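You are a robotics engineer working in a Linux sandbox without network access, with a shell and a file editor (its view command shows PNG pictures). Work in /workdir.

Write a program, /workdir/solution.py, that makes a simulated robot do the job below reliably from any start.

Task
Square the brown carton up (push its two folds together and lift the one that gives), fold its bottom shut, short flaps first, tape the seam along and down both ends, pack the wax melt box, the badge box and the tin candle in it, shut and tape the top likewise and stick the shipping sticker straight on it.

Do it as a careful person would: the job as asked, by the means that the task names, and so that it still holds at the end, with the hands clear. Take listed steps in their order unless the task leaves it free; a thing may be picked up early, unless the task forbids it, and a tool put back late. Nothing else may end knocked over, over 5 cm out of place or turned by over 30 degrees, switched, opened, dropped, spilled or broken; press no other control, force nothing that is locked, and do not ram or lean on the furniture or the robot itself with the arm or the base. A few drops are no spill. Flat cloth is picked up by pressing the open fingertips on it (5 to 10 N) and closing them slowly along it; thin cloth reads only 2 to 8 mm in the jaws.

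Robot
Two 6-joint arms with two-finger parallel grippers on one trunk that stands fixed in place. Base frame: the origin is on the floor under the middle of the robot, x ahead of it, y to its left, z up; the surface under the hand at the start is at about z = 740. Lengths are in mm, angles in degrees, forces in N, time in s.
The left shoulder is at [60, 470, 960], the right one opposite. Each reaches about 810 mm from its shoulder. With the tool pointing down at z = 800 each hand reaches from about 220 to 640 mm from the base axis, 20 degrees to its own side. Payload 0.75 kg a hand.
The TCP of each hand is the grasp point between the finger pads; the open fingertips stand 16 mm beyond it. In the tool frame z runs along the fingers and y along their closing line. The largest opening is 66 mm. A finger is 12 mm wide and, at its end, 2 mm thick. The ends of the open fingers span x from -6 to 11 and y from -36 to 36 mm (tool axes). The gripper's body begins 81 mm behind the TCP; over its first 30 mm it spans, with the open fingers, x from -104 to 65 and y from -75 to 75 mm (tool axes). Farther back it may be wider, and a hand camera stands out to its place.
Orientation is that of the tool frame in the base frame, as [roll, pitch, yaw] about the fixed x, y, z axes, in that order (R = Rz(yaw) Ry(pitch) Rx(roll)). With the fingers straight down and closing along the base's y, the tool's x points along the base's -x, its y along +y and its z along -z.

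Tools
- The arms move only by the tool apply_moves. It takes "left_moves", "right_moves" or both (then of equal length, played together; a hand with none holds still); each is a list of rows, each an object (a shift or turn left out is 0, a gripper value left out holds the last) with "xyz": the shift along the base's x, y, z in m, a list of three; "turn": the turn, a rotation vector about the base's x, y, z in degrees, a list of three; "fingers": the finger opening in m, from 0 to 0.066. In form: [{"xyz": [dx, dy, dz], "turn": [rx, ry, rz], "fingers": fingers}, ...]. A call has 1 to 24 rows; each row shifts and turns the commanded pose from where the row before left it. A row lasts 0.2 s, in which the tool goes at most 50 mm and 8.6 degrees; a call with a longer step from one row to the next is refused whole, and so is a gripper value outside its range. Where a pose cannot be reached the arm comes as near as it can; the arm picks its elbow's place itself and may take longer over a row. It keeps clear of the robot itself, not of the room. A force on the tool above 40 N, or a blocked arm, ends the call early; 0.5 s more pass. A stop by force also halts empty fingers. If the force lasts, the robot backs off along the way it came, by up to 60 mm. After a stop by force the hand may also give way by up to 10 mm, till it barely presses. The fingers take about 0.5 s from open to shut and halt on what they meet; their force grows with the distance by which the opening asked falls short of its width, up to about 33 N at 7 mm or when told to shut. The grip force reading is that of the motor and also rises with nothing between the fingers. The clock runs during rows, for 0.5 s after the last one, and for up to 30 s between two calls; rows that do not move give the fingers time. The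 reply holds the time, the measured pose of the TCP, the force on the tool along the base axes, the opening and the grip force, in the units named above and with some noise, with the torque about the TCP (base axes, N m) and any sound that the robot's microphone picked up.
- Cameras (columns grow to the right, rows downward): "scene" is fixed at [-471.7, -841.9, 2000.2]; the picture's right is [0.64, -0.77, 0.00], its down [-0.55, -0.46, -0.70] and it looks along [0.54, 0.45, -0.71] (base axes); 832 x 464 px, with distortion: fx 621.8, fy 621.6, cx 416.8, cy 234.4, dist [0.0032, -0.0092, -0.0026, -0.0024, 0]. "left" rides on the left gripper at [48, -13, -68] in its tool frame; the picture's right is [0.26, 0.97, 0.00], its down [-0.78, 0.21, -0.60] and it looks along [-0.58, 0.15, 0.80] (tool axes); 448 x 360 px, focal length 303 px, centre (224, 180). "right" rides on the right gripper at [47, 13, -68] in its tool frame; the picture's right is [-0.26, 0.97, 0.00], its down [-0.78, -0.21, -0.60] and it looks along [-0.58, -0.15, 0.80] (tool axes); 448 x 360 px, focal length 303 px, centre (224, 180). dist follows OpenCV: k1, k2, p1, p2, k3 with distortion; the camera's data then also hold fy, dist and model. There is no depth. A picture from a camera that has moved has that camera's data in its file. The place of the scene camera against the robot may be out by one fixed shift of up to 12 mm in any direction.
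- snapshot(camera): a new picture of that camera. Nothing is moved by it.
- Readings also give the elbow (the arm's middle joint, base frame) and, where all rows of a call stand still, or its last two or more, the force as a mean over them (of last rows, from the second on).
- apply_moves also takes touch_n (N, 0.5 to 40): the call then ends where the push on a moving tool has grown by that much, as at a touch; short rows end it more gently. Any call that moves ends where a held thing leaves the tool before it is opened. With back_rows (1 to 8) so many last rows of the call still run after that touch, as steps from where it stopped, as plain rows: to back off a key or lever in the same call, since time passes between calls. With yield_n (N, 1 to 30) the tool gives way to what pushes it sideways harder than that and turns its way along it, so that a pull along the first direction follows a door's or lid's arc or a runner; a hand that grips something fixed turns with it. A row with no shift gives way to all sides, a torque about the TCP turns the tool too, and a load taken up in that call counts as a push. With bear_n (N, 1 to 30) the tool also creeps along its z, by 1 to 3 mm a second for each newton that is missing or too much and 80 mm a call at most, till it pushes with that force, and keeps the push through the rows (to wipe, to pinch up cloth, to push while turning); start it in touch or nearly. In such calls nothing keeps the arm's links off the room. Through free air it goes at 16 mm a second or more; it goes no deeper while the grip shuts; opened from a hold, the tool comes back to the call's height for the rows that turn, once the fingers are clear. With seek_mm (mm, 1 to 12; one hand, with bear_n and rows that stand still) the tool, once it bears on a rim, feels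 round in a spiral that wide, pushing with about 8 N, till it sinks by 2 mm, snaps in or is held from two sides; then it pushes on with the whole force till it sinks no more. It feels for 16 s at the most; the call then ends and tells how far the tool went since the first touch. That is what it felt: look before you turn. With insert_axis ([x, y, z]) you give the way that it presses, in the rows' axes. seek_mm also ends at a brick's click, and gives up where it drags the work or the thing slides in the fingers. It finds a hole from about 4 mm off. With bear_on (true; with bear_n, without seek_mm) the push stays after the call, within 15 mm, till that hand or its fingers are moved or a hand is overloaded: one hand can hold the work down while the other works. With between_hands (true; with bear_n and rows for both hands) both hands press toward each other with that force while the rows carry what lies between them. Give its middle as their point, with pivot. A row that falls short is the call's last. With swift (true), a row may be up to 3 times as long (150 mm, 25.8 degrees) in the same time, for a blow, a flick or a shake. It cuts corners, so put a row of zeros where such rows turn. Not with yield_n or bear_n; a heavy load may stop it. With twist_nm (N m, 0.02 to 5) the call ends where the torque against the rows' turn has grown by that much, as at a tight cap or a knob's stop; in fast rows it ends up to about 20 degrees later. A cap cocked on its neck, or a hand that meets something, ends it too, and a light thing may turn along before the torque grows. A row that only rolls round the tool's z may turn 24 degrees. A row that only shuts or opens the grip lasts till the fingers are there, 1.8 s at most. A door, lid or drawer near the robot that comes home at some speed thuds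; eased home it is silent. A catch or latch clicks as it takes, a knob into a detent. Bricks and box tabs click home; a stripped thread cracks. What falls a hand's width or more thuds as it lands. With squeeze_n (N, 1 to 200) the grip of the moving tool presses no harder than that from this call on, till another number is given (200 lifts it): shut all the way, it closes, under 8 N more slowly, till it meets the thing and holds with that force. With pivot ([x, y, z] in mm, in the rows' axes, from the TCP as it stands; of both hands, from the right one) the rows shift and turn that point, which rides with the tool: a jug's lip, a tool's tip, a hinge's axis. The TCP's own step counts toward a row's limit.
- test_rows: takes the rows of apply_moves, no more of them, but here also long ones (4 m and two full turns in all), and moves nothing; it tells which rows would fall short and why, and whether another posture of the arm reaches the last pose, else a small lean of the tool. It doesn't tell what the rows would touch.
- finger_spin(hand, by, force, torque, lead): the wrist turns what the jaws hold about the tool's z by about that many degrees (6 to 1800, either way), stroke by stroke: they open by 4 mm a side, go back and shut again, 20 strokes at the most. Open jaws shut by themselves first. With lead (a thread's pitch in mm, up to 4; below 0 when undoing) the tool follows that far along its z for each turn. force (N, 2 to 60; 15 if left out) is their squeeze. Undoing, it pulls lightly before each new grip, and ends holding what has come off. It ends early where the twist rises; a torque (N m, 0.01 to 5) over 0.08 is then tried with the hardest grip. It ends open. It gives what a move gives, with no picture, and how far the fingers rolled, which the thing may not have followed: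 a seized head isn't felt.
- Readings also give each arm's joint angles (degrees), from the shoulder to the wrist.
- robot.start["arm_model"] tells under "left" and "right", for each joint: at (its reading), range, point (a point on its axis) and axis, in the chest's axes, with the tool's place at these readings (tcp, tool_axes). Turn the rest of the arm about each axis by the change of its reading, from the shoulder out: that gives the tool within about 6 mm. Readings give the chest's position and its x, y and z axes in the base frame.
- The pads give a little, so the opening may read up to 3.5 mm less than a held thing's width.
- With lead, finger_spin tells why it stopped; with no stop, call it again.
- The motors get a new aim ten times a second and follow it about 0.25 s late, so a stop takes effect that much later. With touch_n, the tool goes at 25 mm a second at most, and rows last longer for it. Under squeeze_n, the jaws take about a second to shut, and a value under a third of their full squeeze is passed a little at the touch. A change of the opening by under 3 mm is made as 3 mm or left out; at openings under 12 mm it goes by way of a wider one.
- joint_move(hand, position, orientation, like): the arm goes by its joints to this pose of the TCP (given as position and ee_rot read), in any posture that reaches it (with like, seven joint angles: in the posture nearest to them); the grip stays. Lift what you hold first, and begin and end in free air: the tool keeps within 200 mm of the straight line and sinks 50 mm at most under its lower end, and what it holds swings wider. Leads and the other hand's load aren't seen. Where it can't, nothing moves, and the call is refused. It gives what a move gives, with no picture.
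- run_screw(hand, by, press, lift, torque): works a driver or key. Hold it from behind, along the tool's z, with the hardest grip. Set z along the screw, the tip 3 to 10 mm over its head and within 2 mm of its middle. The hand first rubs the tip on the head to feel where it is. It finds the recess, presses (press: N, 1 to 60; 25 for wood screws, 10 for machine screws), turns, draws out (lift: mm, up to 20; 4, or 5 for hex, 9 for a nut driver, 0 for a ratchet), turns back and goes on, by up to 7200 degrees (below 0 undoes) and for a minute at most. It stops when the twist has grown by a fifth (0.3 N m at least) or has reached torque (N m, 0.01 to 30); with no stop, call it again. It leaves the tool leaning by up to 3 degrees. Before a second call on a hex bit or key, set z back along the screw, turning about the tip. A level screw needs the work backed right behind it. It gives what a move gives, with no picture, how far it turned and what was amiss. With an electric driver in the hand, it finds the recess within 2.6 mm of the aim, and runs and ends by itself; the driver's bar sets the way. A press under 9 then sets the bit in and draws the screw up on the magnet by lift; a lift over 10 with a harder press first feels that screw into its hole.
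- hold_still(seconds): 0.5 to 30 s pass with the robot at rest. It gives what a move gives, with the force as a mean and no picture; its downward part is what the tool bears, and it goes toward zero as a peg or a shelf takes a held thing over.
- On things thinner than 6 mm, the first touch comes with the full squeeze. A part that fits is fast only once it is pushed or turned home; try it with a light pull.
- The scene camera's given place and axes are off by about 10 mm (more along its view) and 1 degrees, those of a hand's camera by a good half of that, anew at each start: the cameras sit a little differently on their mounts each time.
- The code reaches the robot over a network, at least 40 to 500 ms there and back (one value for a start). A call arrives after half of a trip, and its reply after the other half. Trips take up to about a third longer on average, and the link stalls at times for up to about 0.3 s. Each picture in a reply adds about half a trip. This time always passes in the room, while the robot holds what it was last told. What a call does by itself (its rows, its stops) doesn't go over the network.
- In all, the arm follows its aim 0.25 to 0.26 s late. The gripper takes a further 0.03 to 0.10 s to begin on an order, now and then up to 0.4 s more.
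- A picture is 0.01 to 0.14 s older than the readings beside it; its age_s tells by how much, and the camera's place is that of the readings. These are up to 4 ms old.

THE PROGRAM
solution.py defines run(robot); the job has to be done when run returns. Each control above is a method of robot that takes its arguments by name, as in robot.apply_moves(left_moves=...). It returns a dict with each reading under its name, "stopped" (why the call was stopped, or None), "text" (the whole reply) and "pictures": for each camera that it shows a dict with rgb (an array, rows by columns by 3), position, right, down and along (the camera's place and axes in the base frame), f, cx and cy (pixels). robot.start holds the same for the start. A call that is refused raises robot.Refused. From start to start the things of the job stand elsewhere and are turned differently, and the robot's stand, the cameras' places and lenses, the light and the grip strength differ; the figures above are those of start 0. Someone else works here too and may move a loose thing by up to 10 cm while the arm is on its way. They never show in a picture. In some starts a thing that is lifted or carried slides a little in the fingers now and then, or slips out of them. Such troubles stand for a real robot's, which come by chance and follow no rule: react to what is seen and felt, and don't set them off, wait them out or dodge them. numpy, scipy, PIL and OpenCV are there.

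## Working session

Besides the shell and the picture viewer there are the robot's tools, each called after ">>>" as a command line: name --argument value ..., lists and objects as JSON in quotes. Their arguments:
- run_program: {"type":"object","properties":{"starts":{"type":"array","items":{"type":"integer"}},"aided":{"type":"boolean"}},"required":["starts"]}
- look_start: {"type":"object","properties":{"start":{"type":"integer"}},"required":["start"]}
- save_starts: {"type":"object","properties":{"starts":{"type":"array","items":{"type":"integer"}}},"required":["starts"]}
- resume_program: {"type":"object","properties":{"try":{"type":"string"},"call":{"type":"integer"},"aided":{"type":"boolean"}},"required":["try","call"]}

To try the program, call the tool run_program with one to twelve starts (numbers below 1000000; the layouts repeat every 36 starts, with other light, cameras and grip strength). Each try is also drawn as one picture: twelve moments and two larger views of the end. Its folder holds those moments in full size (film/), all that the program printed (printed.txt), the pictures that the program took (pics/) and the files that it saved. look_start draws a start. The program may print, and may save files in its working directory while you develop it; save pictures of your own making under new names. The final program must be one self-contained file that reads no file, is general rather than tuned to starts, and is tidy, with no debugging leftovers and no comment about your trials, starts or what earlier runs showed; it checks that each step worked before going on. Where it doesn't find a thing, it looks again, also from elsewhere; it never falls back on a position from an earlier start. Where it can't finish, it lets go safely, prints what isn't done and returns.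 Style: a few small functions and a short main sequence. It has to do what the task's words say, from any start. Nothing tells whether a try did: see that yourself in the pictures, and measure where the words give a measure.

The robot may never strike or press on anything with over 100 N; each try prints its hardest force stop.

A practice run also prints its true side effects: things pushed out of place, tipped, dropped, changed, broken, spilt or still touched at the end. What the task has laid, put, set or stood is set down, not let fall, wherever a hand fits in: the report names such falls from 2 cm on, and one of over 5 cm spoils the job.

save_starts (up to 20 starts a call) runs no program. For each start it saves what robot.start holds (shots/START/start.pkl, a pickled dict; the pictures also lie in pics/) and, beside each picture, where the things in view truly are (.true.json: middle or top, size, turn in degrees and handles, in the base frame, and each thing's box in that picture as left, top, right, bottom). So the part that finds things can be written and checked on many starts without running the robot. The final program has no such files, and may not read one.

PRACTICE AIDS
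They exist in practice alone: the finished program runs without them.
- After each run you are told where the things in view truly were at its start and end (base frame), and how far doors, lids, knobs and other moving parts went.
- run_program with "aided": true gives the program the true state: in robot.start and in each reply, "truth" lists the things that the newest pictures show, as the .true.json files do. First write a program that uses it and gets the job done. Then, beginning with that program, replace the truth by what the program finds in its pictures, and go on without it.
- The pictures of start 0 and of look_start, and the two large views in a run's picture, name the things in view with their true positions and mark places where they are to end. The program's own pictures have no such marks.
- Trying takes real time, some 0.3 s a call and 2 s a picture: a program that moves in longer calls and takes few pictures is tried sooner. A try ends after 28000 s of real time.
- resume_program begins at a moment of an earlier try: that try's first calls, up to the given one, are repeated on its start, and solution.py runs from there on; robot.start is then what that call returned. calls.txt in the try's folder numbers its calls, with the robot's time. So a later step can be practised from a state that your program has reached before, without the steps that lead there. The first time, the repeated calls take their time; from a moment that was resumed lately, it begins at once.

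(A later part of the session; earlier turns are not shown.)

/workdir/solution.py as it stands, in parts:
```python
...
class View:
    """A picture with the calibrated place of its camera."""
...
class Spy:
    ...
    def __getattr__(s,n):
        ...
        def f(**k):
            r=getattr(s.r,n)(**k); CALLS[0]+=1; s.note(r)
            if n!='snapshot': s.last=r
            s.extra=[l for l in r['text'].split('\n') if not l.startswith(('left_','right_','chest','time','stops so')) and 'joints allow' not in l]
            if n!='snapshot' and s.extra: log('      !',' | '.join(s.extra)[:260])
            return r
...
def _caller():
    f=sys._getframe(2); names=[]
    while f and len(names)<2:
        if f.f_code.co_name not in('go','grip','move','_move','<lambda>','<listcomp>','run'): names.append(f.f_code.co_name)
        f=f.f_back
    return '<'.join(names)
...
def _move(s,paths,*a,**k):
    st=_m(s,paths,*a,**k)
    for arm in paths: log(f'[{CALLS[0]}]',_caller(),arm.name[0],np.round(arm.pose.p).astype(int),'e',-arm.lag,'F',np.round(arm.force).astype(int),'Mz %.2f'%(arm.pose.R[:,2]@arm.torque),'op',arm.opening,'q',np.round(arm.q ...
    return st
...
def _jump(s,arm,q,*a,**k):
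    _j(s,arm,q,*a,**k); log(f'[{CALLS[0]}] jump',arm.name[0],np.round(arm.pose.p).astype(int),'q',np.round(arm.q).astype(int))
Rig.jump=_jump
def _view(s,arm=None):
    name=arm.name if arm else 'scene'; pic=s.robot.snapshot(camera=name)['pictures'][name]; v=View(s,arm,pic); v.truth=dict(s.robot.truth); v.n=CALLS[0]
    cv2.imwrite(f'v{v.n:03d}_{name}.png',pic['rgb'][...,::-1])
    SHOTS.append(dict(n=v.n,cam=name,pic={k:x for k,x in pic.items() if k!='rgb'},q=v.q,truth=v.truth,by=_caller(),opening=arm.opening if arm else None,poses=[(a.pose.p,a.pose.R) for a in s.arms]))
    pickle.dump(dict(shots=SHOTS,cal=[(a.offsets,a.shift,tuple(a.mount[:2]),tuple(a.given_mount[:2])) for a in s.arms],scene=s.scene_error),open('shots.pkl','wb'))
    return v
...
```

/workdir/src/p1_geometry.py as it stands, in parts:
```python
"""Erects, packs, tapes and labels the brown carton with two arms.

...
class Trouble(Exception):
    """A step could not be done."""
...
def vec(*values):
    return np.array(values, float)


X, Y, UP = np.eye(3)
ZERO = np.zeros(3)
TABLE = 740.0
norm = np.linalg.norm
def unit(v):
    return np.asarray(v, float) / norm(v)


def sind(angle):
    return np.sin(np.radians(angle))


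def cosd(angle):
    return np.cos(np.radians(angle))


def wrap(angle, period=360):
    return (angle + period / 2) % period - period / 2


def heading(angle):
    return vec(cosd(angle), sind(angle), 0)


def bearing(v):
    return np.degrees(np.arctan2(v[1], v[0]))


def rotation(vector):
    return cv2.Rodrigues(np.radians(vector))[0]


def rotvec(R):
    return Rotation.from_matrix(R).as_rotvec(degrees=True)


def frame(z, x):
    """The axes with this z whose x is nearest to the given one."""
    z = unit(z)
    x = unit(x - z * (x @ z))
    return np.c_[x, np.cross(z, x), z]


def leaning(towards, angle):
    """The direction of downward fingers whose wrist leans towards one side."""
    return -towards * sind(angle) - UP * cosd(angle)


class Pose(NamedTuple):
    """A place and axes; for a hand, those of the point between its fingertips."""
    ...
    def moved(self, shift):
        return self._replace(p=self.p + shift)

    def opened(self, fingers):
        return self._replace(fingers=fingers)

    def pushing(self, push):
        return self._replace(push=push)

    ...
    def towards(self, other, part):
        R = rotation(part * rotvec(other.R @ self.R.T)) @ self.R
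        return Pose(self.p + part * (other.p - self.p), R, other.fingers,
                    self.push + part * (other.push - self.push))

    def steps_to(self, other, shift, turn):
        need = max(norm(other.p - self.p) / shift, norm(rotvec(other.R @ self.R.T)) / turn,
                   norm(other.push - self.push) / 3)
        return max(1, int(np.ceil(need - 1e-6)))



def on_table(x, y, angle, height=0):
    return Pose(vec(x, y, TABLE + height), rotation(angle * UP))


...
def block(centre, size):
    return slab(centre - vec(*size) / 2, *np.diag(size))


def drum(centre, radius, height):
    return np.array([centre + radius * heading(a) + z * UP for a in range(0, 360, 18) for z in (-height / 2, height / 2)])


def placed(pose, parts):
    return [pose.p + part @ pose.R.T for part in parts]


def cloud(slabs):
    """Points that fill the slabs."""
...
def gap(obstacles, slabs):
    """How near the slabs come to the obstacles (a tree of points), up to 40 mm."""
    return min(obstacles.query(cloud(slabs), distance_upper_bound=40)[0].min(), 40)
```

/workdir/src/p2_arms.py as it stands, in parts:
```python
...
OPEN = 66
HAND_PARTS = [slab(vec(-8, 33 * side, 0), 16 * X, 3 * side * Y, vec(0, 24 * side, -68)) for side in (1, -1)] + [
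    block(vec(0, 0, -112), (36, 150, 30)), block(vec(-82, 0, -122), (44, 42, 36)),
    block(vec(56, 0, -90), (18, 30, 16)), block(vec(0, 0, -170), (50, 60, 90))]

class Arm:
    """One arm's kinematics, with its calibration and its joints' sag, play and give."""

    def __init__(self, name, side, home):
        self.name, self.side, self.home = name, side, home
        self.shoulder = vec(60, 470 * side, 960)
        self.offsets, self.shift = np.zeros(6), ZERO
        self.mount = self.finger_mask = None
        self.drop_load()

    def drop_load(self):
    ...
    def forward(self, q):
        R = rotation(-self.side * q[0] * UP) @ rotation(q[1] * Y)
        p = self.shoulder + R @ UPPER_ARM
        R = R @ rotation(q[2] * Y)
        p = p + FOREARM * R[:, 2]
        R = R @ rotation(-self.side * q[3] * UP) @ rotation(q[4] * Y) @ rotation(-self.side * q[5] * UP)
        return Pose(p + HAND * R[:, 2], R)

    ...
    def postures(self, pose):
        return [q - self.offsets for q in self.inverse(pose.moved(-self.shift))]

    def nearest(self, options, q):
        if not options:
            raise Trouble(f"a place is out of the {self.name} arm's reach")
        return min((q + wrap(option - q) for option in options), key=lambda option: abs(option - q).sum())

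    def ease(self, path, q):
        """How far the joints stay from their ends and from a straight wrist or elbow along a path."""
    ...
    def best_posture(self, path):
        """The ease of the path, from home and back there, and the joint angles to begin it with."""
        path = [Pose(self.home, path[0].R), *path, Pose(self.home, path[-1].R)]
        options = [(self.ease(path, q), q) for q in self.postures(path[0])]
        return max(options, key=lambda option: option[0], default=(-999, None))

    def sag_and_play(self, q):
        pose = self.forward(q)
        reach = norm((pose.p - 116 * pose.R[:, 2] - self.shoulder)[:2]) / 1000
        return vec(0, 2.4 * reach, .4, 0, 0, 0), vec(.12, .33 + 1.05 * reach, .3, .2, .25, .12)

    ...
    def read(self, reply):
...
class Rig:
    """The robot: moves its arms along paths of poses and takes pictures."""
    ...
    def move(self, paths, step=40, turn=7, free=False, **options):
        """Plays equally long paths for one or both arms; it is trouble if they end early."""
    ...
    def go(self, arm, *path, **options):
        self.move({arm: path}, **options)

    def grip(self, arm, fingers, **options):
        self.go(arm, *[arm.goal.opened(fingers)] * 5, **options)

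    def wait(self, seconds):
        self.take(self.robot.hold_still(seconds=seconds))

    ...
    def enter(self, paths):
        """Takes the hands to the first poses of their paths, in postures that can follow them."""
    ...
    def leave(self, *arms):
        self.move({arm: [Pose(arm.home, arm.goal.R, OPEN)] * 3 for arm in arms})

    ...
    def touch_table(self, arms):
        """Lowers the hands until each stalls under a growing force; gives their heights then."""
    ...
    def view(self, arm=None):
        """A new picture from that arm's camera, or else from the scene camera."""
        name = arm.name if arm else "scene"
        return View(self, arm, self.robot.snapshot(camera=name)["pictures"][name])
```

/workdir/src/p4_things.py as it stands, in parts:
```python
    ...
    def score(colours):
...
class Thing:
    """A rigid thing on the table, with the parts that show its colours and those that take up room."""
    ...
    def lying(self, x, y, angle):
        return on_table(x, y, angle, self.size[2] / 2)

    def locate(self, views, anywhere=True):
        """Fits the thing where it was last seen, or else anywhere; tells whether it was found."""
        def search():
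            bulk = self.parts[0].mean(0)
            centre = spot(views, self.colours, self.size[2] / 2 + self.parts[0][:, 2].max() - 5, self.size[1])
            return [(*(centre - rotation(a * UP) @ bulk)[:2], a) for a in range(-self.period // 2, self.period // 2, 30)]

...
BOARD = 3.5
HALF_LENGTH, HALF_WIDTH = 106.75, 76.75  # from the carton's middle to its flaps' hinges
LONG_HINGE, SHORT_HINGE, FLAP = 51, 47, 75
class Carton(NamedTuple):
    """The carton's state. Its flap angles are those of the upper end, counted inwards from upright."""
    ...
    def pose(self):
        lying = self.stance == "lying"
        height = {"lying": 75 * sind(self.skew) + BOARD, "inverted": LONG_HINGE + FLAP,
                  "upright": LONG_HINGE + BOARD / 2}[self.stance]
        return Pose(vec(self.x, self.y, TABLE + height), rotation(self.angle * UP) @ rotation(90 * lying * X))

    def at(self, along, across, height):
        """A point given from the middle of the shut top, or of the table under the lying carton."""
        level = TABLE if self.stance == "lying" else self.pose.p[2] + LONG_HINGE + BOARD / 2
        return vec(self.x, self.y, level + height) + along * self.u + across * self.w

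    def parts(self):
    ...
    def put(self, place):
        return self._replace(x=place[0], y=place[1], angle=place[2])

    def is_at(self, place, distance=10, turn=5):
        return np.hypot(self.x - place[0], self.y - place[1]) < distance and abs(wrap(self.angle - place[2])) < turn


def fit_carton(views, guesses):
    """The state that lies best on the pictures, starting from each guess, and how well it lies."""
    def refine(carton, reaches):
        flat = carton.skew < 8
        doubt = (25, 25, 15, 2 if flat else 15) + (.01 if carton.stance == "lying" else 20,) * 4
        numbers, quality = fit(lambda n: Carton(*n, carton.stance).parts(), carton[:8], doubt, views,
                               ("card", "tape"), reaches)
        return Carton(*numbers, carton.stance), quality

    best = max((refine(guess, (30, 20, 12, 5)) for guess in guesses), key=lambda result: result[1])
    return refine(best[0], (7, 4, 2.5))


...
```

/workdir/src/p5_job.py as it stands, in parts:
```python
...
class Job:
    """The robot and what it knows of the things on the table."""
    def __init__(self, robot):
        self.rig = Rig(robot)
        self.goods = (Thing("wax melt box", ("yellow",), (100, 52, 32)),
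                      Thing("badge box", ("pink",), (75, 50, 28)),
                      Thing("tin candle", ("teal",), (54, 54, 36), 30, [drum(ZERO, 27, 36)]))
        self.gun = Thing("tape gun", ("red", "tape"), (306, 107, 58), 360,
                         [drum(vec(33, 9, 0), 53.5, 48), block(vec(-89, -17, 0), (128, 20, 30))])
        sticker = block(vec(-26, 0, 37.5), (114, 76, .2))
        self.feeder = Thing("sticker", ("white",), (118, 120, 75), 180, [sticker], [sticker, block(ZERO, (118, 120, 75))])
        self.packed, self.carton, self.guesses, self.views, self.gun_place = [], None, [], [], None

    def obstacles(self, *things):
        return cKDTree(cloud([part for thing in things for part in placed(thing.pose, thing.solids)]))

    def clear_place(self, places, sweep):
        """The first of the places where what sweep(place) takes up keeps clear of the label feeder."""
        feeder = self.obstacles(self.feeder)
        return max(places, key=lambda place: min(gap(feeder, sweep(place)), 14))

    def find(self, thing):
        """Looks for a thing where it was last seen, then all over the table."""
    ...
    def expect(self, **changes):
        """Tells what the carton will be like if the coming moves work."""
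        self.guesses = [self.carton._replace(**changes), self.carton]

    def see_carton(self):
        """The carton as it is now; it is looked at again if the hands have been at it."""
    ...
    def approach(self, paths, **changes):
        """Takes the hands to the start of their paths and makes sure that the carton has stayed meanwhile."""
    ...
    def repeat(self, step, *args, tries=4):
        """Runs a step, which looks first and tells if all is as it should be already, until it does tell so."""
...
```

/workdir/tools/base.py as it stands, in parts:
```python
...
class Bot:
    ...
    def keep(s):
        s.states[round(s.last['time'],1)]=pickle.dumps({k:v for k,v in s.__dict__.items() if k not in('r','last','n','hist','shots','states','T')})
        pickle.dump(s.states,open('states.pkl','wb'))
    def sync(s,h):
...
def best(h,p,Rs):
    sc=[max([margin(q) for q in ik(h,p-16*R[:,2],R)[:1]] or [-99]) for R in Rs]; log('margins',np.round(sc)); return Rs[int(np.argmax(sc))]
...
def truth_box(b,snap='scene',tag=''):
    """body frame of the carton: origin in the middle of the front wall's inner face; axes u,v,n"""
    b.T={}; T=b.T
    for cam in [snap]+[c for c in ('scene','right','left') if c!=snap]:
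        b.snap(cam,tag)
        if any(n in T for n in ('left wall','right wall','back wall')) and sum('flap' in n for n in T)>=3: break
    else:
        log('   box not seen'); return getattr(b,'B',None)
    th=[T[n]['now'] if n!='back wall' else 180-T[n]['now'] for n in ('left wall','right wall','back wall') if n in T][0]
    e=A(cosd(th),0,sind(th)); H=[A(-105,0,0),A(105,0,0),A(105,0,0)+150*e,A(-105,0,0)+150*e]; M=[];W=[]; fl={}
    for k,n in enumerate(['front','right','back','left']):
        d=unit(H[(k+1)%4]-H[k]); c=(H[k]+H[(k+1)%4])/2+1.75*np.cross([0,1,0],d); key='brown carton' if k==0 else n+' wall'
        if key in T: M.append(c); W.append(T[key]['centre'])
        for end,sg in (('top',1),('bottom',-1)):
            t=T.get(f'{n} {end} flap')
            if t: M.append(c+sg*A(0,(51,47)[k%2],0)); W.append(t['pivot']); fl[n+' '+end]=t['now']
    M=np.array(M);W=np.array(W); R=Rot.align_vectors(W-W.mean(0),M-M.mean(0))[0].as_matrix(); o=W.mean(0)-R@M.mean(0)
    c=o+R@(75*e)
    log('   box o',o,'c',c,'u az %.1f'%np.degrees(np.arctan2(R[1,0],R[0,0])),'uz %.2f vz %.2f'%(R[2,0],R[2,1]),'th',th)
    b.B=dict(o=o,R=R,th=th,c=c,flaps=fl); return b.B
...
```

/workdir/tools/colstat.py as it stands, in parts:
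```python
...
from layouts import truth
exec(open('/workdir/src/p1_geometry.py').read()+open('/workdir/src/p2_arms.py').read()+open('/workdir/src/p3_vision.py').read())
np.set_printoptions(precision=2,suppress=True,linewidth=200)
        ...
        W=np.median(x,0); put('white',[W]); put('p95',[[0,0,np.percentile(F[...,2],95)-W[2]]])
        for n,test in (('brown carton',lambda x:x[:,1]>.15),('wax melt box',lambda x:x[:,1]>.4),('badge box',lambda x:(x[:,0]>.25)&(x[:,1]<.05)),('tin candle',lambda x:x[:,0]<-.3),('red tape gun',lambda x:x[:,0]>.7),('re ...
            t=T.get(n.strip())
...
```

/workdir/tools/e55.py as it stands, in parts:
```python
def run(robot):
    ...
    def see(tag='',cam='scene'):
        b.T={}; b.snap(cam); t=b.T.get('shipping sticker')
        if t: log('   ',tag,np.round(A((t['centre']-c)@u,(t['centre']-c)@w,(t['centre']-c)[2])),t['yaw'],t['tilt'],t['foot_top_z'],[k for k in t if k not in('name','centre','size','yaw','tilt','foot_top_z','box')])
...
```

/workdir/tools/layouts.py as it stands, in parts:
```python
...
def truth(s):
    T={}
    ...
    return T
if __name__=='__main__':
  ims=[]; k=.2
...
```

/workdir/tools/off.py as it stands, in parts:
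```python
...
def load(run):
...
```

```bash
cd /workdir; python3 - <<'E'
p=open('src/p5_job.py').read()
p=p.replace('''("red", "tape"), (306, 107, 58), 360,
                         [drum(vec(33, 9, 0), 53.5, 48), block(vec(-89, -17, 0), (128, 20, 30))])''','''("red", "pink", "tape"), (306, 125, 58), 360,
                         [drum(vec(33, 9, 2), 52.7, 49), block(vec(-91, -17, 2), (128, 19, 27))])''')
p=p.replace("(54, 54, 36), 30, [drum(ZERO, 27, 36)])","(54, 54, 36), 45, [drum(ZERO, 27, 36)])")
p=p.replace('''    def obstacles(self, *things):
        return cKDTree(cloud([part for thing in things for part in placed(thing.pose, thing.solids)]))
''','''    def obstacles(self, but):
        """What a hand must keep clear of when it takes one of the goods."""
        things = [thing for thing in (self.feeder, *self.goods) if thing is not but and thing not in self.packed]
        solids = [solid for thing in things for solid in placed(thing.pose, thing.solids)]
        return cKDTree(cloud(solids + self.carton.parts() + [ROBOT_FRONT]))
''').replace("feeder = self.obstacles(self.feeder)","feeder = cKDTree(cloud(placed(self.feeder.pose, self.feeder.solids)))")
p=p.replace("return max(places, key=lambda place: min(gap(feeder, sweep(place)), 14))","return choose(places, lambda place: gap(feeder, sweep(place)), 14)")
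open('src/p5_job.py','w').write(p)
p=open('src/p1_geometry.py').read()
p+='''

def choose(options, score, enough):
    """The first option that scores enough, or else the best."""
    scored = []
    for option in options:
        scored.append((score(option), option))
        if scored[-1][0] >= enough:
            break
    return max(scored, key=lambda pair: pair[0])[1]
'''
open('src/p1_geometry.py','w').write(p)
p=open('src/p2_arms.py').read()
p=p.replace('''

class Arm:''','''ROBOT_FRONT = block(vec(160, 0, 790), (20, 1200, 90))


class Arm:''')
p=p.replace('''    def sag_and_play''','''    def easiest(self, paths):
        return choose(paths, lambda path: self.best_posture(path)[0], 10)

    def sag_and_play''')
p=p.replace('''    def wait(self''','''    def take_hold(self, arm, width, squeeze=200):
        self.grip(arm, 0, squeeze_n=squeeze)
        self.check_hold(arm, width)

    def check_hold(self, arm, width):
        if not width - 5 < arm.opening < width + 4:
            raise Trouble(f"the {arm.name} hand has no proper hold")

    def wait(self''')
open('src/p2_arms.py','w').write(p)
p=open('src/p4_things.py').read()
p=p.replace("range(-self.period // 2, self.period // 2, 30)","range(-self.period // 2, self.period // 2, 30)[:self.period // 30]")
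open('src/p4_things.py','w').write(p)
E
cat > src/p6_goods.py <<'E'


# ---------------------------------------------------------------- the goods

PACKING = {  # its place along the seam and above the floor, the hand's lean, and the grip's offset to the leaning side
    "wax melt box": (46, 0, 22, 20), "badge box": (-48, 0, 8, -28), "tin candle": (3, 32, 15, 0)}
PARKING = [(x, y) for y in (200, 270, 340, 400) for x in (290, 360, 430)]
HANDING_OVER = [(x, y) for y in (0, 50, -50) for x in (310, 370, 260)]


def carrying_path(good, start, turn, lean, offset, way):
    """From above the good to above the end of the way, whose x axes point to the side that the hand leans to."""
    grasp = Pose((offset - 10 * sind(lean)) * X + (12 - good.size[2] / 2) * UP, frame(leaning(X, lean), X))
    pick = start.carry(Pose(ZERO, rotation(turn * UP))).carry(grasp)
    way = [pose.carry(grasp) for pose in way]
    over = pick.moved(max(100, way[0].p[2] - pick.p[2] - 20) * UP)
    return [pick.moved(100 * UP).opened(OPEN), pick, over, *way]


def packing_paths(good, start, carton):
    along, height, lean, offset = PACKING[good.name]
    end = on_table(*carton.at(along, 0, 0)[:2], carton.angle + 180, 2 * BOARD + height + good.size[2] / 2)
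    inside = end.moved(-12 * (along > 20) * carton.u)
    over = inside.moved((185 - height) * UP)
    way = [over.moved(170 * Y), over, inside.moved(30 * UP), end.moved(12 * UP), end.moved(-1.5 * UP)]
    return [carrying_path(good, start, turn, lean, offset, way) for turn in range(0, 360, good.period)]


def leeway(arm, path, obstacles):
    """The lesser of the hand's room at the pick and the arm's ease along the path."""
    room = gap(obstacles, placed(path[1], HAND_PARTS))
    return min(room, arm.best_posture(path)[0]) if room > 4 else room - 50


def carry(job, arm, good, path):
    rig, before = job.rig, good.pose
    rig.enter({arm: path})
    if not good.locate([rig.view(arm), rig.view()], anywhere=False):
        raise Trouble(f"the {good.name} has been moved")
    shift, turn = good.pose.p - before.p, norm(rotvec(good.pose.R @ before.R.T))
    if norm(shift) > 12 or turn > 7 and good.period > 90:
        raise Trouble(f"the {good.name} has been moved")
    rig.go(arm, path[1].moved(shift + 40 * UP), free=True)
    rig.go(arm, path[1].moved(shift), step=15)
    rig.take_hold(arm, good.size[1], squeeze=12)
    rig.go(arm, *path[2:-2], step=25, free=True)
    rig.check_hold(arm, good.size[1])
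    rig.go(arm, *path[-2:], step=6)
    rig.grip(arm, good.size[1] + 10)
    rig.go(arm, *path[-2:2:-1], step=25)
    rig.leave(arm)


def park(job, good):
    """Puts it out of the carton's way, where the left hand can take it later; the right hand may pass it on."""
    job.find(good)
    left, right = job.rig.arms
    obstacles = job.obstacles(but=good)
    carton = Carton(*PACKING_PLACES[0], stance="upright")

    def readiness(pose):
        return max(leeway(left, path, obstacles) for path in packing_paths(good, pose, carton))

    if good.pose.p[1] > 160 and readiness(good.pose) >= 7:
        return True
    options = []
    for arm, places in ((left, PARKING), (right, HANDING_OVER)):
        ends = [good.lying(x, y, side) for x, y in sorted(places, key=lambda xy: norm(good.pose.p[:2] - xy))
                for side in (180, 90 * arm.side)]
        roomy = [end for end in ends if gap(obstacles, placed(end, good.solids)) > 28]
        ends = list(itertools.islice((end for end in roomy if arm is right or readiness(end) >= 10), 4))
        options += [(arm, end, carrying_path(good, good.pose, turn, lean, 0,
                                             [end.moved(height * UP) for height in (100, 12, -1.5)]))
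                    for lean in (0, 15, 30, 45) for end in ends for turn in range(0, 360, good.period)]
    arm, end, path = choose(options, lambda option: min(leeway(option[0], option[2], obstacles),
                                                        gap(obstacles, placed(option[2][-1], HAND_PARTS))), 8)
    carry(job, arm, good, path)
    good.pose = end


def pack(job, good):
    left = job.rig.left
    carton = job.see_carton()
    job.find(good)
    obstacles = job.obstacles(but=good)
    carry(job, left, good, choose(packing_paths(good, good.pose, carton), lambda path: leeway(left, path, obstacles), 12))
    job.packed.append(good)
    job.expect()
    return True
E
cat > src/p7_carton.py <<'E'


# ---------------------------------------------------------------- erecting the carton

SQUARING_PLACES = [(375 - 5 * k, -280 - 11 * k, -90) for k in range(8)]
STANDING_PLACES = [(345 - 10 * k, -120 - 5 * k, -62) for k in range(4)]
PACKING_PLACES = [(315 - x, -60 - y, -62) for y in (0, 10, 20, 30) for x in (0, 12)]
SEALING_PLACES = [(370, -110, 0), (365, -120, -7), (360, -130, -14), (350, -145, -20), (350, -160, -22)]


def slide_flat(job):
    """Draws the flat carton, under two pressing fingertips, to where both hands reach its folds."""
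    rig, arm, carton = job.rig, job.rig.right, job.see_carton()

    def sheared(place):
        return Carton(place[0], place[1] + 128, place[2], 135).parts()

    place = job.clear_place(SQUARING_PLACES, sheared)
    if carton.skew > 10 or carton.is_at(place, 12, 5):
        return True
    aside = [carton.put((max(carton.x, 410), place[1], carton.angle))] * (abs(wrap(carton.angle - place[2])) > 40)

    def path_at(along, across):
        way = [Pose(c.at(along, across, 6), frame(-UP, -c.w), OPEN) for c in [carton, *aside, carton.put(place)]]
        return [way[0].moved(80 * UP), *way, way[-1].moved(80 * UP)]

    path = arm.easiest([path_at(30, -20), path_at(80, -40), path_at(125, -40)])
    job.approach({arm: path}, x=place[0], y=place[1], angle=place[2])
    rig.go(arm, path[1].moved(10 * UP), free=True)
    rig.touch_table([arm])
    level = (arm.pose.p[2] - path[1].p[2]) * UP
    rig.go(arm, *[pose.moved(level).pushing(-9 * UP) for pose in path[1:-1]], step=20, turn=5)
    rig.go(arm, path[-2].moved(level), path[-1])
    rig.leave(arm)


def seat_on_folds(job, carton):
    """Sets the shut fingertips against both folds, each at the height of its crease, and pushes them together."""
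    rig, (left, right), u = job.rig, job.rig.arms, carton.u
    corner = carton.at(-105 - 75 * cosd(carton.skew), 0, 0)
    folds = {left: corner - u, right: corner + 361 * u}
    rise = {left: 1.9 * UP, right: 6.5 * UP + 150 * (slope(u, carton.skew) - slope(u, 2)) * (carton.skew > 8)}

    def path_at(arm, lean):
        beside = Pose(folds[arm] - 13 * arm.side * u, frame(leaning(-arm.side * u, lean), -carton.w), 0)
        return [beside.moved(80 * UP).opened(OPEN), beside.moved(10 * UP)]

    paths = {arm: arm.easiest([path_at(arm, lean) for lean in (28, 32, 36)]) for arm in rig.arms}
    job.approach(paths, skew=88, x=(corner + 108 * u)[0], y=(corner + 108 * u)[1])
    job.guesses += [job.guesses[0]._replace(skew=60), job.guesses[0]._replace(skew=25)]
    rig.move({arm: [path[0].opened(0)] * 2 + path[1:] for arm, path in paths.items()}, free=True)
    heights = rig.touch_table(rig.arms)
    seats = {arm: Pose(folds[arm] + (heights[arm] - TABLE) * UP + rise[arm], arm.goal.R) for arm in rig.arms}
    trim = {arm: ZERO for arm in rig.arms}
    for _ in range(4):
        rig.move({arm: [seat.moved(-16 * arm.side * u + 8 * UP), seat.moved(-8 * arm.side * u + trim[arm]),
                        seat.moved(trim[arm]).pushing(3 * arm.side * u)] for arm, seat in seats.items()}, step=5)
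        errors = {arm: seat.p[2] - arm.pose.p[2] for arm, seat in seats.items()}
        if max(map(abs, errors.values())) < .8:
            break
        trim = {arm: trim[arm] + .7 * errors[arm] * UP for arm in rig.arms}
    seats = {arm: seat._replace(p=arm.pose.p) for arm, seat in seats.items()}
    rig.move({arm: [seat.pushing(np.interp(carton.skew, (8, 35), (19, 8)) * arm.side * u)] for arm, seat in seats.items()})
    return seats[left], seats[right]


def slope(direction, angle):
    return direction * cosd(angle) + UP * sind(angle)


def square_up(job):
    """Lifts the fold that gives while pushing both together, and on past square, since the creases spring back."""
    rig, (left, right), carton = job.rig, job.rig.arms, job.see_carton()
    if carton.skew > 82:
        return True
    stop, seat = seat_on_folds(job, carton)
    u, first = carton.u, carton.skew if carton.skew > 8 else 2
    pivot, length = seat.moved(-150 * slope(u, first)), 150
    angles = [a for a in (6, 10, 16, 24, *range(32, 133, 10)) if a > first]
    for angle in angles:
        push = (np.interp(angle, (2, 35, 95, 130), (0, 2.5, 2.5, 5)) * slope(u, angle + 90)
                - np.interp(angle, (8, 35, 60, 95, 130), (20, 12, 9, 8, 6)) * slope(u, angle))
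        paths = {right: [pivot.moved(length * slope(u, angle)).pushing(push)]}
        if angle < 80:
            paths[left] = [stop.pushing(-(push @ u) * u)]
        elif left.goal.p[2] < TABLE + 50:
            rig.go(left, stop, stop.moved(-30 * u + 5 * UP), stop.moved(-90 * u + 150 * UP))
        rig.move(paths, step=6)
        length -= .6 * right.lag @ slope(u, angle)
        if abs(length - 150) > 16:
            raise Trouble("the fold did not give")
    rig.wait(15)
    rig.go(right, *[pivot.moved((length + 3) * slope(u, angle)) for angle in (125, 112, 100, 88, 76)], step=8)
    rig.go(right, right.goal.moved(40 * u + 40 * UP))
    rig.leave(left, right)


def stand_on_end(job):
    """Pinches the bottom flap of the lying carton's roof and swings the carton up, to stand on its top flaps."""
    rig, arm, carton = job.rig, job.rig.right, job.see_carton()
    if carton.stance == "inverted":
        return True
    place = job.clear_place(STANDING_PLACES, lambda place: Carton(*place, stance="inverted").parts())
    depth = 75 * sind(carton.skew) + BOARD / 2
    fingers = frame(vec(-sind(48), 0, -cosd(48)), X)

    def swing(part, lift):
        x, y, angle = carton[:3] + part * (vec(*place) - carton[:3])
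        tilt = 90 * part
        body = on_table(x, y, angle, 126 * sind(tilt) + (depth + BOARD / 2) * cosd(tilt) + lift)
        pinch = vec(30 + 75 * cosd(carton.skew), depth + 6 * min(1, 5 * part), 102)
        return body.carry(Pose(ZERO, rotation((90 - tilt) * X))).carry(Pose(pinch, rotation(-max(7, 22 - tilt) * X) @ fingers))

    way = [swing(part, 20 * min(1, 3 * part)) for part in np.linspace(0, 1, 10)] + [swing(1, -1)]
    before = way[0].moved(-55 * way[0].R[:, 2]).opened(60)
    job.approach({arm: [before.moved(70 * UP), before, *way]}, x=place[0], y=place[1], angle=place[2], stance="inverted")
    rig.go(arm, before, free=True)
    rig.go(arm, way[0].opened(40), step=15)
    rig.take_hold(arm, BOARD)
    rig.go(arm, *way[1:-1], step=20, turn=6)
    rig.go(arm, way[-1], step=5)
    rig.grip(arm, 28)
    rig.go(arm, way[-1].moved(60 * UP), step=20)
    rig.leave(arm)


# ---------------------------------------------------------------- the flaps

def on_flap(carton, out, angle, radius, distance):
    """A point that far from the hinge and off the outer face of the upper flap on one side, bent in by the angle."""
    long = abs(out @ carton.w) > .5
    hinge = carton.pose.p + (HALF_WIDTH * out + LONG_HINGE * UP if long else HALF_LENGTH * out + SHORT_HINGE * UP)
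    return hinge + radius * slope(out, angle + 90) + distance * slope(out, angle)


def drag(job, places):
    """Takes the carton by its right long flap and draws it to the first of the places that is clear."""
    rig, arm, carton = job.rig, job.rig.right, job.see_carton()
    place = job.clear_place(places, lambda place: carton.put(place).parts())
    if carton.is_at(place, 12, 6):
        return True
    stops = [carton.put(carton[:3] + part * (vec(*place) - carton[:3])) for part in np.linspace(0, 1, 5)]
    for k in (1, 2, 3):
        shifts = [(*stops[k].at(0, -aside, 0)[:2], stops[k].angle) for aside in (0, 10, 20, 30)]
        stops[k] = carton.put(job.clear_place(shifts, lambda place: carton.put(place).parts()))

    def path_with(side):
        way = [Pose(on_flap(c, -c.w, c.right, 52, 0), frame(-slope(-c.w, c.right + 90), side * c.u)) for c in stops]
        return [way[0].moved(-60 * way[0].R[:, 2]).opened(50), *way, way[-1].moved(-50 * way[-1].R[:, 2])]

    path = arm.easiest([path_with(-1), path_with(1)])
    job.approach({arm: path}, x=place[0], y=place[1], angle=place[2])
    rig.go(arm, path[1], step=20, free=True)
    rig.take_hold(arm, BOARD)
    rig.go(arm, *[pose.moved(3 * UP) for pose in path[1:-1]], path[-2], step=15, turn=5)
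    rig.grip(arm, 40)
    rig.go(arm, path[-1], step=20)
    rig.leave(arm)


def bend(job, carton, sides, axes, first, last, radius, most, **changes):
    """Bends two opposite flaps at once, each with shut fingertips, and holds them till the creases have set."""
    rig, way = job.rig, np.sign(last - first)

    def tip(arm, angle, distance=5):
        return Pose(on_flap(carton, sides[arm], angle, radius(angle), way * distance), axes(arm, angle), 0)

    angles = np.linspace(first, last, int(abs(last - first) / 11) + 2)
    paths = {arm: [tip(arm, first, 22).moved(70 * UP).opened(OPEN), *[tip(arm, angle) for angle in angles]] for arm in sides}
    job.approach(paths, **changes)
    rig.move({arm: [paths[arm][0].opened(0)] * 3 + [tip(arm, first, 22)] for arm in sides}, step=25, free=True)
    extra = {arm: 0 for arm in sides}
    for angle in [*angles, last]:
        inward = {arm: -way * slope(out, angle) for arm, out in sides.items()}
        push = min(7, abs(angle - first) / 2)
        rig.move({arm: [tip(arm, angle).pushing((push + extra[arm]) * inward[arm])] for arm in sides}, step=8)
        lags = {arm: arm.lag @ inward[arm] for arm in sides}
        extra = {arm: np.clip(extra[arm] + .3 * lags[arm], -4, most - 7) for arm in sides}
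        if max(lags.values()) > 25:
            raise Trouble("a flap is jammed")
    rig.wait(15)
    back = np.linspace(last, first + .3 * (last - first), 6)
    rig.move({arm: [tip(arm, angle, 8) for angle in back] + [tip(arm, back[-1], 8).moved(80 * UP)] for arm in sides}, step=10)
    rig.leave(*sides)


def fold_short_flaps(job):
    """They go well past level, so that they spring back to about level."""
    carton = job.see_carton()
    sides = {job.rig.left: -carton.u, job.rig.right: carton.u}
    bend(job, carton, sides, lambda arm, angle: frame(leaning(sides[arm], np.interp(angle, (110, 150), (35, 22))), -sides[arm]),
         min(carton.near, carton.far, 50), 145, lambda angle: np.interp(angle, (40, 80), (55, 36)), 16, near=85, far=85)
    return True


def fold_long_flaps(job):
    carton = job.see_carton()
    if min(carton.left, carton.right) > 38:
        return True
    sides = {arm: arm.side * carton.w for arm in job.rig.arms}
    axes = {arm: arm.easiest([[Pose(on_flap(carton, out, 88, 58, 5), frame(leaning(out, lean), -out))] for lean in (35, 40, 45)])[0].R
            for arm, out in sides.items()}
    bend(job, carton, sides, lambda arm, angle: axes[arm], min(carton.left, carton.right), 88, lambda angle: 58, 14,
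         left=52, right=52)
E
cat > src/p9_main.py <<'E'


# ---------------------------------------------------------------- the job

def clear_the_bench(job):
    job.repeat(slide_gun, GUN_PARKING)
    for good in sorted(job.goods, key=lambda good: norm(good.pose.p - job.rig.left.shoulder)):
        job.repeat(park, good)


def erect(job):
    job.repeat(slide_flat)
    job.repeat(square_up)


def stand(job):
    job.repeat(stand_on_end)


def short_flaps(job):
    job.repeat(fold_short_flaps)


def long_flaps(job):
    job.repeat(drag, SEALING_PLACES)
    job.repeat(fold_long_flaps)


STEPS = [find_everything, clear_the_bench, erect, stand, short_flaps, long_flaps]
E
cat > src/p8_tape.py <<'E'


# ---------------------------------------------------------------- the tape gun

GUN_PARKING = on_table(420, -650, 5, 29)
GUN_GRASP = Pose(vec(-43.5, -17, -19), frame(-UP, -X))


def grasp_gun(job, way):
    """Takes the lying gun by its handle, in a posture that can follow the way."""
    rig, arm, gun, before = job.rig, job.rig.right, job.gun, job.gun.pose
    rig.enter({arm: [before.carry(GUN_GRASP).moved(130 * UP).opened(OPEN), *way]})
    if not gun.locate([rig.view(arm), rig.view()], anywhere=False) or before.steps_to(gun.pose, 12, 6) > 1:
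        raise Trouble("the tape gun has been moved")
    grasp = gun.pose.carry(GUN_GRASP).opened(50)
    rig.go(arm, grasp.moved(50 * UP), free=True)
    rig.go(arm, grasp, step=15)
    rig.take_hold(arm, 20)


def slide_gun(job, place):
    rig, arm = job.rig, job.rig.right
    job.find(job.gun)
    if job.gun.pose.steps_to(place, 25, 12) == 1:
        return True
    way = [job.gun.pose.carry(GUN_GRASP).moved(3 * UP), place.carry(GUN_GRASP).moved(3 * UP), place.carry(GUN_GRASP)]
    grasp_gun(job, way)
    rig.go(arm, *way, step=15, turn=4)
    rig.grip(arm, 50)
    rig.go(arm, way[-1].moved(110 * UP))
    rig.leave(arm)
    job.gun.pose = place
E
cat > tools/dev.py <<'E'

# ================================================================ DEV
import pickle, base64, time, traceback, sys
np.set_printoptions(precision=1, suppress=True, linewidth=220)
_LOG=None; SHOTS=[]; TRUTH={}; CALLS=[0]; STATES={}
def log(*a):
    global _LOG
    if _LOG is None: _LOG=open('log.txt','w')
    print(*a,file=_LOG,flush=True)
class Spy:
    def __init__(s,r): s.r=r; s.start=r.start; s.Refused=r.Refused; s.last=r.start; s.note(r.start)
    def note(s,r):
        s.truth={t['name'].replace('brown carton ',''):t for t in r.get('truth') or []}; TRUTH.update(s.truth)
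    def __getattr__(s,n):
        if n.startswith('__'): raise AttributeError(n)
        def f(**k):
            try: r=getattr(s.r,n)(**k)
            except s.Refused as e: log('      ! REFUSED',n,str(e)[:120]); raise
            CALLS[0]+=1; s.note(r)
            if n!='snapshot': s.last=r
            s.extra=[l for l in r['text'].split('\n') if not l.startswith(('left_','right_','chest','time','stops so')) and 'joints allow' not in l]
            if n!='snapshot' and s.extra: log('      !',' | '.join(s.extra)[:200])
            return r
        return f
def _caller(n=1):
    f=sys._getframe(2); names=[]
    while f and len(names)<n:
        if f.f_code.co_name not in('go','grip','move','_move','<lambda>','<listcomp>','<genexpr>','run','look','_view'): names.append(f.f_code.co_name)
        f=f.f_back
    return '<'.join(names)
I=lambda v:' '.join(str(int(round(x))) for x in v)
F1=lambda v:' '.join('%.1f'%x for x in v)
_m=Rig.move
def _move(s,paths,*a,**k):
    try: _m(s,paths,*a,**k)
    finally:
        for arm in paths: log(f'[{CALLS[0]}]',_caller(),arm.name[0],F1(arm.pose.p),'e',F1(-arm.lag),'F',I(arm.force),'P',I(arm.goal.push),('Mz %.2f'%(arm.pose.R[:,2]@arm.torque) if arm.weight else ''),'op',arm.opening,'q',I(arm.q))
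Rig.move=_move
_j=Rig.jump
def _jump(s,arm,q,*a,**k):
    _j(s,arm,q,*a,**k); log(f'[{CALLS[0]}] jump',arm.name[0],I(arm.pose.p),'q',I(arm.q))
Rig.jump=_jump
def _view(s,arm=None):
    name=arm.name if arm else 'scene'; pic=s.robot.snapshot(camera=name)['pictures'][name]; v=View(s,arm,pic); v.truth=dict(s.robot.truth); v.n=CALLS[0]
    cv2.imwrite(f'v{v.n:03d}_{name}.png',pic['rgb'][...,::-1])
    SHOTS.append(dict(n=v.n,cam=name,pic={k:x for k,x in pic.items() if k!='rgb'},q=v.q,truth=v.truth,by=_caller(2),opening=arm.opening if arm else None,poses=[(a.pose.p,a.pose.R) for a in s.arms]))
    pickle.dump(dict(shots=SHOTS,cal=[(a.offsets,a.shift,tuple(a.mount[:2]),tuple(a.given_mount[:2])) for a in s.arms],scene=s.scene_error,
        tones={(a.name if a else 'scene'):t for a,t in s.table_tones.items()},fingers=[None if a.finger_mask is None else np.packbits(a.finger_mask>0) for a in s.arms]),open('shots.pkl','wb'))
    return v
Rig.view=_view
def true_carton(T):
    ths=[T[n]['now'] if n!='back wall' else 180-T[n]['now'] for n in ('left wall','right wall','back wall') if n in T]
    if not ths: return None
    th=ths[0]; e=vec(cosd(th),0,sind(th)); H=[vec(-105,0,0),vec(105,0,0),vec(105,0,0)+150*e,vec(-105,0,0)+150*e]; M=[];W=[]; fl={}
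    for k,n in enumerate(['front','right','back','left']):
        d=unit(H[(k+1)%4]-H[k]); c=(H[k]+H[(k+1)%4])/2+1.75*np.cross([0,1,0],d); key='brown carton' if k==0 else n+' wall'
        if key in T: M.append(c); W.append(T[key]['centre'])
        for end,sg in (('top',1),('bottom',-1)):
            t=T.get(f'{n} {end} flap')
            if t: M.append(c+sg*vec(0,(51,47)[k%2],0)); W.append(t['pivot']); fl[n[0]+end[0]]=round(t['now'])
    if len(M)<3: return None
    M=np.array(M);W=np.array(W); R=Rotation.align_vectors(W-W.mean(0),M-M.mean(0))[0].as_matrix(); c=W.mean(0)-R@M.mean(0)+R@(75*e)
    return f"{F1(c)} az {bearing(R[:,0]):.1f} uz {R[2,0]:.2f} vz {R[2,1]:.2f} th {th:.0f} "+' '.join(f'{k}={v}' for k,v in fl.items())
def union(views):
    T={}
    for v in views: T.update(v.truth)
    return T
_fc=fit_carton
def fit_carton(views,guesses,*a,**k):
    t=time.time(); c,q=_fc(views,guesses,*a,**k)
    log(f'  ## [{CALLS[0]}] {_caller()} {c.stance} {F1(c[:4])} flaps {I(c[4:8])} q {q:.2f} ({time.time()-t:.0f}s) | true',true_carton(union(views))); return c,q
_loc=Thing.locate
def _locate(s,views,*a,**k):
    ok=_loc(s,views,*a,**k); t=union(views).get({'tape gun':'red tape gun','sticker':'label feeder'}.get(s.name,s.name))
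    log(f'  ## [{CALLS[0]}] {_caller()} {s.name}',(F1(s.pose.p[:2]),round(bearing(s.pose.R[:,0]),1)) if ok else 'NOT FOUND','| true',t and (t['centre'],t['yaw'],t['tilt'])); return ok
Thing.locate=_locate
_ti=Trouble.__init__
def _tinit(s,*a): _ti(s,*a); log('  ## TROUBLE',*a)
Trouble.__init__=_tinit
def enc(o,job):
    if isinstance(o,(Pose,Carton)): return ('@',type(o).__name__,[enc(x,job) for x in o])
    if isinstance(o,Thing): return ('@','thing',o.name)
    if isinstance(o,Arm): return ('@','arm',o.name)
    if isinstance(o,View): return None
    if isinstance(o,list): return [enc(x,job) for x in o]
    if isinstance(o,dict): return ('@','dict',[(enc(k,job),enc(v,job)) for k,v in o.items()])
    if isinstance(o,np.ndarray) and o.size>10000: return ('@','mask',np.packbits(o>0))
    return o
def dec(o,job):
    if isinstance(o,list): return [dec(x,job) for x in o]
    if isinstance(o,tuple) and o and isinstance(o[0],str) and o[0]=='@':
        k,v=o[1:]
        if k=='thing': return [t for t in things(job) if t.name==v][0]
        if k=='arm': return getattr(job.rig,v)
        if k=='dict': return {dec(a,job):dec(b,job) for a,b in v}
        if k=='mask': return np.float32(np.unpackbits(v).reshape(360,448))
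        return globals()[k](*[dec(x,job) for x in v])
    return o
things=lambda job:(*job.goods,job.gun,job.feeder)
def objs(job): return [job,job.rig,*job.rig.arms,*things(job)]
SKIP={'rig','robot','goods','gun','feeder','left','right','arms','views','home','parts','solids','colours','size','period'}
def save(job,name):
    import zlib
    STATES[name]=(CALLS[0],base64.b64encode(zlib.compress(pickle.dumps([{k:enc(v,job) for k,v in o.__dict__.items() if k not in SKIP} for o in objs(job)]))).decode())
    pickle.dump(STATES,open('states.pkl','wb'))
def restore(job):
    import zlib
    CALLS[0]=STATE[0]
    for o,d in zip(objs(job),pickle.loads(zlib.decompress(base64.b64decode(STATE[1])))): o.__dict__.update({k:dec(v,job) for k,v in d.items()})
def begin(robot):
    spy=Spy(robot)
    if STATE: spy.start=dict(spy.start,pictures={h:dict(position=[0,0,0],along=[0,0,1],right=[1,0,0]) for h in('left','right')})
    job=Job(spy)
    if STATE: restore(job)
    return job
def run(robot):
    job=begin(robot); names=[f.__name__ for f in STEPS]; t0=time.time()
    for step in STEPS[names.index(FIRST) if FIRST else 0:names.index(LAST)+1 if LAST else None]:
        save(job,step.__name__); log(f'==== {step.__name__} call {CALLS[0]} real {time.time()-t0:.0f} sim {job.rig.robot.last["time"]}')
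        try: step(job)
        except Exception: log('==== FAILED',traceback.format_exc()[-700:]); print('FAILED',step.__name__); return
    save(job,'end'); log(f'==== end call {CALLS[0]} real {time.time()-t0:.0f} sim {job.rig.robot.last["time"]}')
E
cat > tools/bd <<'E'
#!/usr/bin/env python3
# bd [last=STEP] [from=RUN:STEP[:ASSTEP]] [x=file]
import sys,glob,pickle
o=dict(a.split('=') for a in sys.argv[1:]); st=first=None
if 'from' in o:
    r,first,*as_=o['from'].split(':'); d=sorted(glob.glob(f'/workdir/runs/{r}*'))[0]; st=pickle.load(open(d+'/states.pkl','rb'))[first]; first=(as_ or [first])[0]; print('resume',d.split('/')[-1],'call',st[0])
s=''.join(open(f).read() for f in sorted(glob.glob('/workdir/src/p*.py')))
s+=f"\nSTATE={st!r}\nFIRST={first!r}\nLAST={o.get('last')!r}\n"+open('/workdir/tools/dev.py').read()
if 'x' in o: s+=open(f"/workdir/tools/{o['x']}.py").read()
compile(s,'solution.py','exec'); open('/workdir/solution.py','w').write(s)
E
chmod +x tools/bd; tools/bd; python3 -m pyflakes solution.py 2>&1 | head
```

```text
python3.13: No module named pyflakes
```

```bash
cd /workdir; cat > tools/mock.py <<'E'
import sys,glob,time,traceback,collections,os,json
sys.path.insert(0,'/workdir/tools')
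from layouts import truth
exec(''.join(open(f).read() for f in sorted(glob.glob('/workdir/src/p*.py'))))
np.set_printoptions(precision=0,suppress=True,linewidth=200)
W={}
def caller():
    f=sys._getframe(2); names=[]
    while f:
        if f.f_code.co_name=='repeat': return names[-1]
        names.append(f.f_code.co_name); f=f.f_back
    return names[0]
def note(k,v,extra=''):
    if v<W.get(k,(1e9,))[0]: W[k]=(round(float(v)),extra)
class Rig(Rig):
    def __init__(s,r):
        s.left=Arm('left',1,vec(340,220,1030)); s.right=Arm('right',-1,vec(360,-400,1030)); s.arms=(s.left,s.right); s.heard=''
        for a in s.arms:
            a.mount=Pose(vec(48,-13*a.side,-84),frame(vec(-.58,.15*a.side,.8),vec(.26*a.side,.97,0))); s.jump(a,vec(45,15,85,0,80,45)); a.opening=66; a.force=a.torque=ZERO
    def jump(s,a,q): a.q=q; a.pose=a.goal=a.forward(q)
    def move(s,paths,step=40,turn=7,**k):
        c=caller()
        for a,path in paths.items():
            for p in path:
                n=a.goal.steps_to(p,30,12)
                for i in range(1,n+1):
                    x=a.goal.towards(p,i/n); a.q=a.nearest(a.postures(x),a.q); e=a.ease([x],a.q); note((c,a.name[0],'ease'),e,(x.p,a.q))
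                    H=cloud(placed(x,HAND_PARTS))
                    if x.p[2]<950:
                        note((c,a.name[0],'feeder'),s.feeder.query(H,distance_upper_bound=40)[0].min())
                        note((c,a.name[0],'platform'),np.maximum(H[:,0]-170,H[:,2]-833).min(),x.p)
                a.pose=a.goal=p.opened(None)
                if p.fingers is not None: a.opening=p.fingers
        s.heard+='rip snap'
    def take_hold(s,a,w,**k): a.opening=w
    def touch_table(s,arms): return {a:742 for a in arms}
    def wait(s,t): pass
    def view(s,a=None): return None
    def withdraw(s): raise
Thing.locate=lambda s,*a,**k:True
fit_carton=lambda v,g:(g[0],1)
if os.path.exists('/workdir/tools/mock_extra.py'): exec(open('/workdir/tools/mock_extra.py').read())
_cp=Job.clear_place
def cp(s,places,sweep):
    p=_cp(s,places,sweep); g=gap(s.rig.feeder,sweep(p)); note((caller(),'carton','feeder'),g,np.array(p))
    if places.index(p): W[(caller(),'place',str(np.round(p)))]=(0,'')
    return p
Job.clear_place=cp
_carry=carry
def carry(job,arm,good,path):
    W[('carry',good.name[:3],arm.name[0],str(path[1].p[:2]),str(path[-1].p[:2]),round(np.degrees(np.arccos(min(1,-path[1].R[2,2])))))]=(-1 if '-c' in sys.argv else 99,''); _carry(job,arm,good,path)
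EXTRA=json.load(open('/workdir/tools/truths.json')) if os.path.exists('/workdir/tools/truths.json') else {}
def setup(s):
    T=truth(s); T.update(EXTRA.get(str(s),{})); job=Job(None)
    for t,n in zip((*job.goods,job.gun),('wax melt box','badge box','tin candle','red tape gun')):
        d=T.get(n) or dict(centre=(450,-620) if 'gun' in n else (240,420),yaw=0); t.pose=t.lying(*d['centre'][:2],d['yaw'])
    k=T['shipping sticker']; job.feeder.pose=job.feeder.lying(*(vec(*k['centre'])+26*heading(k['yaw']+90))[:2],k['yaw']+90); job.gun_place=job.gun.pose
    c=T.get('brown carton') or dict(centre=(420,-250,0),yaw=-90); job.carton=Carton(*(vec(*c['centre'])+75*heading(c['yaw']))[:2],c['yaw'],2)
    job.rig.feeder=cKDTree(cloud(placed(job.feeder.pose,job.feeder.solids)))
    return job
if __name__=='__main__':
  S=[int(a) for a in sys.argv[1:] if a.isdigit()] or range(36)
  for s in S:
    W.clear(); job=setup(s); t=time.time()
    try:
        for step in STEPS[1:]: step(job)
    except Exception as e: print(s,'FAIL',step.__name__,traceback.format_exc()[-500:] if not isinstance(e,Trouble) else e)
    lim={'ease':4,'feeder':10,'platform':10}
    print(s,'%.0fs'%(time.time()-t),*[f"\n    {' '.join(map(str,k))} {v[0]} {v[1]}".replace('array','') for k,v in W.items() if v[0]<lim.get(k[2],1) or '-v' in sys.argv and v[0]<40])
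E
timeout 550 python3 tools/mock.py -c 0 3 8 24 9 22 2>&1 | cut -c1-220
```

```text
0 FAIL stand the right arm cannot follow its path
0 1s 
    carry tin l [279.  95.] [430. 270.] 0 -1 
3 FAIL clear_the_bench it did not work
3 2s 
    carry bad l [245. 126.] [290. 400.] 0 -1  
    carry tin l [282.  -3.] [430. 340.] 0 -1  
    carry wax r [413. -15.] [370.   0.] 0 -1  
    carry wax r [370.   0.] [370.   0.] 0 -1 
8 FAIL stand the right arm cannot follow its path
8 2s 
    carry tin l [363. 108.] [360. 200.] 0 -1  
    park l platform 1 [231. -15. 752.] 
    carry wax l [231. -15.] [290. 337.] 15 -1  
    carry bad l [350.   1.] [430. 340.] 0 -1  
    slide_flat place [ 340 -357  -90] 0  
    square_up l ease 0 (([ 340., -176.,  744.]), ([62., 70., 37., 24., 43., 48.])) 
    square_up l feeder 7 
24 FAIL stand the right arm cannot follow its path
24 2s 
    carry bad l [292. 179.] [295. 200.] 30 -1  
    park l feeder 9  
    carry tin l [234.  43.] [430. 270.] 0 -1  
    carry wax l [330. -56.] [290. 337.] 15 -1  
    square_up l feeder 7 
9 FAIL stand the right arm cannot follow its path
9 3s 
    carry bad l [369. 148.] [360. 200.] 0 -1  
    carry wax l [256. -58.] [290. 340.] 0 -1  
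    carry tin r [ 553. -143.] [373. -50.] 15 -1  
    carry tin l [373. -50.] [433. 340.] 15 -1  
    slide_flat place [ 370 -291  -90] 0 
22 FAIL clear_the_bench the right arm cannot follow its path
22 1s 
    carry bad l [317. 110.] [290. 200.] 0 -1  
    carry tin l [335.  -1.] [360. 340.] 0 -1  
    carry wax r [566.  31.] [370.  50.] 0 -1 
```

```bash
cd /workdir; cat > /tmp/t.py <<'E'
import sys; sys.argv=['x']; exec(open('/workdir/tools/mock.py').read().split("if __name__")[0])
def trace(arm,path,home=True):
    if home: path=[Pose(arm.home,path[0].R),*path,Pose(arm.home,path[-1].R)]
    for q in arm.postures(path[0]):
        print(' branch',arm.ease(path,q))
        for p in path:
            o=arm.postures(p)
            if not o: print('   ',p.p,'OUT'); continue
            q=arm.nearest(o,q); print('   ',p.p,q)
E
cp /tmp/t.py tools/mk_h.py; cat >> /tmp/t.py <<'E'
job=setup(0)
_e=Rig.enter
def enter(s,paths):
    try: _e(s,paths)
    except Trouble:
        for a,p in paths.items(): trace(a,p[::2]+p[-1:])
        raise
Rig.enter=enter
try:
    for st in STEPS[1:]: st(job)
except Trouble: pass
job=setup(22)
try:
    for st in STEPS[1:]: st(job)
except Trouble: pass
E
python3 /tmp/t.py
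```

```text
 branch -90.39394082873423
    [ 360. -400. 1030.] [-29. -21. 147.  85.  73. 163.]
    [ 239. -282.  979.] [ 32. -53. 174. 131.  24. 149.]
    [ 273. -241.  895.] [ 41.   8. 171. 171.  75. 107.]
    [ 305. -228.  983.] [ 27. -23. 158. 127.  37. 147.]
    [ 344. -206. 1030.] [ 21. -17. 133.  73.  44. 211.]
    [ 385. -174. 1038.] [ 21.   0. 107.  56.  62. 239.]
    [ 420. -133. 1013.] [ 24.  22.  80.  49.  81. 259.]
    [ 433. -110.  967.] [ 26.  35.  66.  48.  88. 265.]
    [ 433. -110.  967.] [ 26.  35.  66.  48.  88. 265.]
    [ 360. -400. 1030.] [ -9.   9.  95.  35. 110. 238.]
 branch -4.586995025217348
    [ 360. -400. 1030.] [-29. -21. 147. -95. -73. -17.]
    [ 239. -282.  979.] [ 32. -53. 174. -49. -24. -31.]
    [ 273. -241.  895.] [ 41.   8. 171.  -9. -75. -73.]
    [ 305. -228.  983.] [ 27. -23. 158. -53. -37. -33.]
    [ 344. -206. 1030.] [  21.  -17.  133. -107.  -44.   31.]
    [ 385. -174. 1038.] [  21.    0.  107. -124.  -62.   59.]
    [ 420. -133. 1013.] [  24.   22.   80. -131.  -81.   79.]
    [ 433. -110.  967.] [  26.   35.   66. -132.  -88.   85.]
    [ 433. -110.  967.] [  26.   35.   66. -132.  -88.   85.]
    [ 360. -400. 1030.] [  -9.    9.   95. -145. -110.   58.]
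 branch -999
    [ 360. -400. 1030.] [ 13. -10. 103.   0.  86.  17.]
    [566.  31. 852.] OUT
    [566.  31. 852.] OUT
    [370.  50. 764.] [59. 75. 14.  0. 90. 59.]
    [370.  50. 750.] [59. 76. 16.  0. 88. 59.]
    [ 360. -400. 1030.] [ 13. -10. 103.   0.  86.  13.]
 branch -999
    [ 360. -400. 1030.] [  13.  -10.  103. -180.  -86. -163.]
    [566.  31. 852.] OUT
    [566.  31. 852.] OUT
    [370.  50. 764.] [  59.   75.   14. -180.  -90. -121.]
    [370.  50. 750.] [  59.   76.   16. -180.  -88. -121.]
    [ 360. -400. 1030.] [  13.  -10.  103. -180.  -86. -167.]
```

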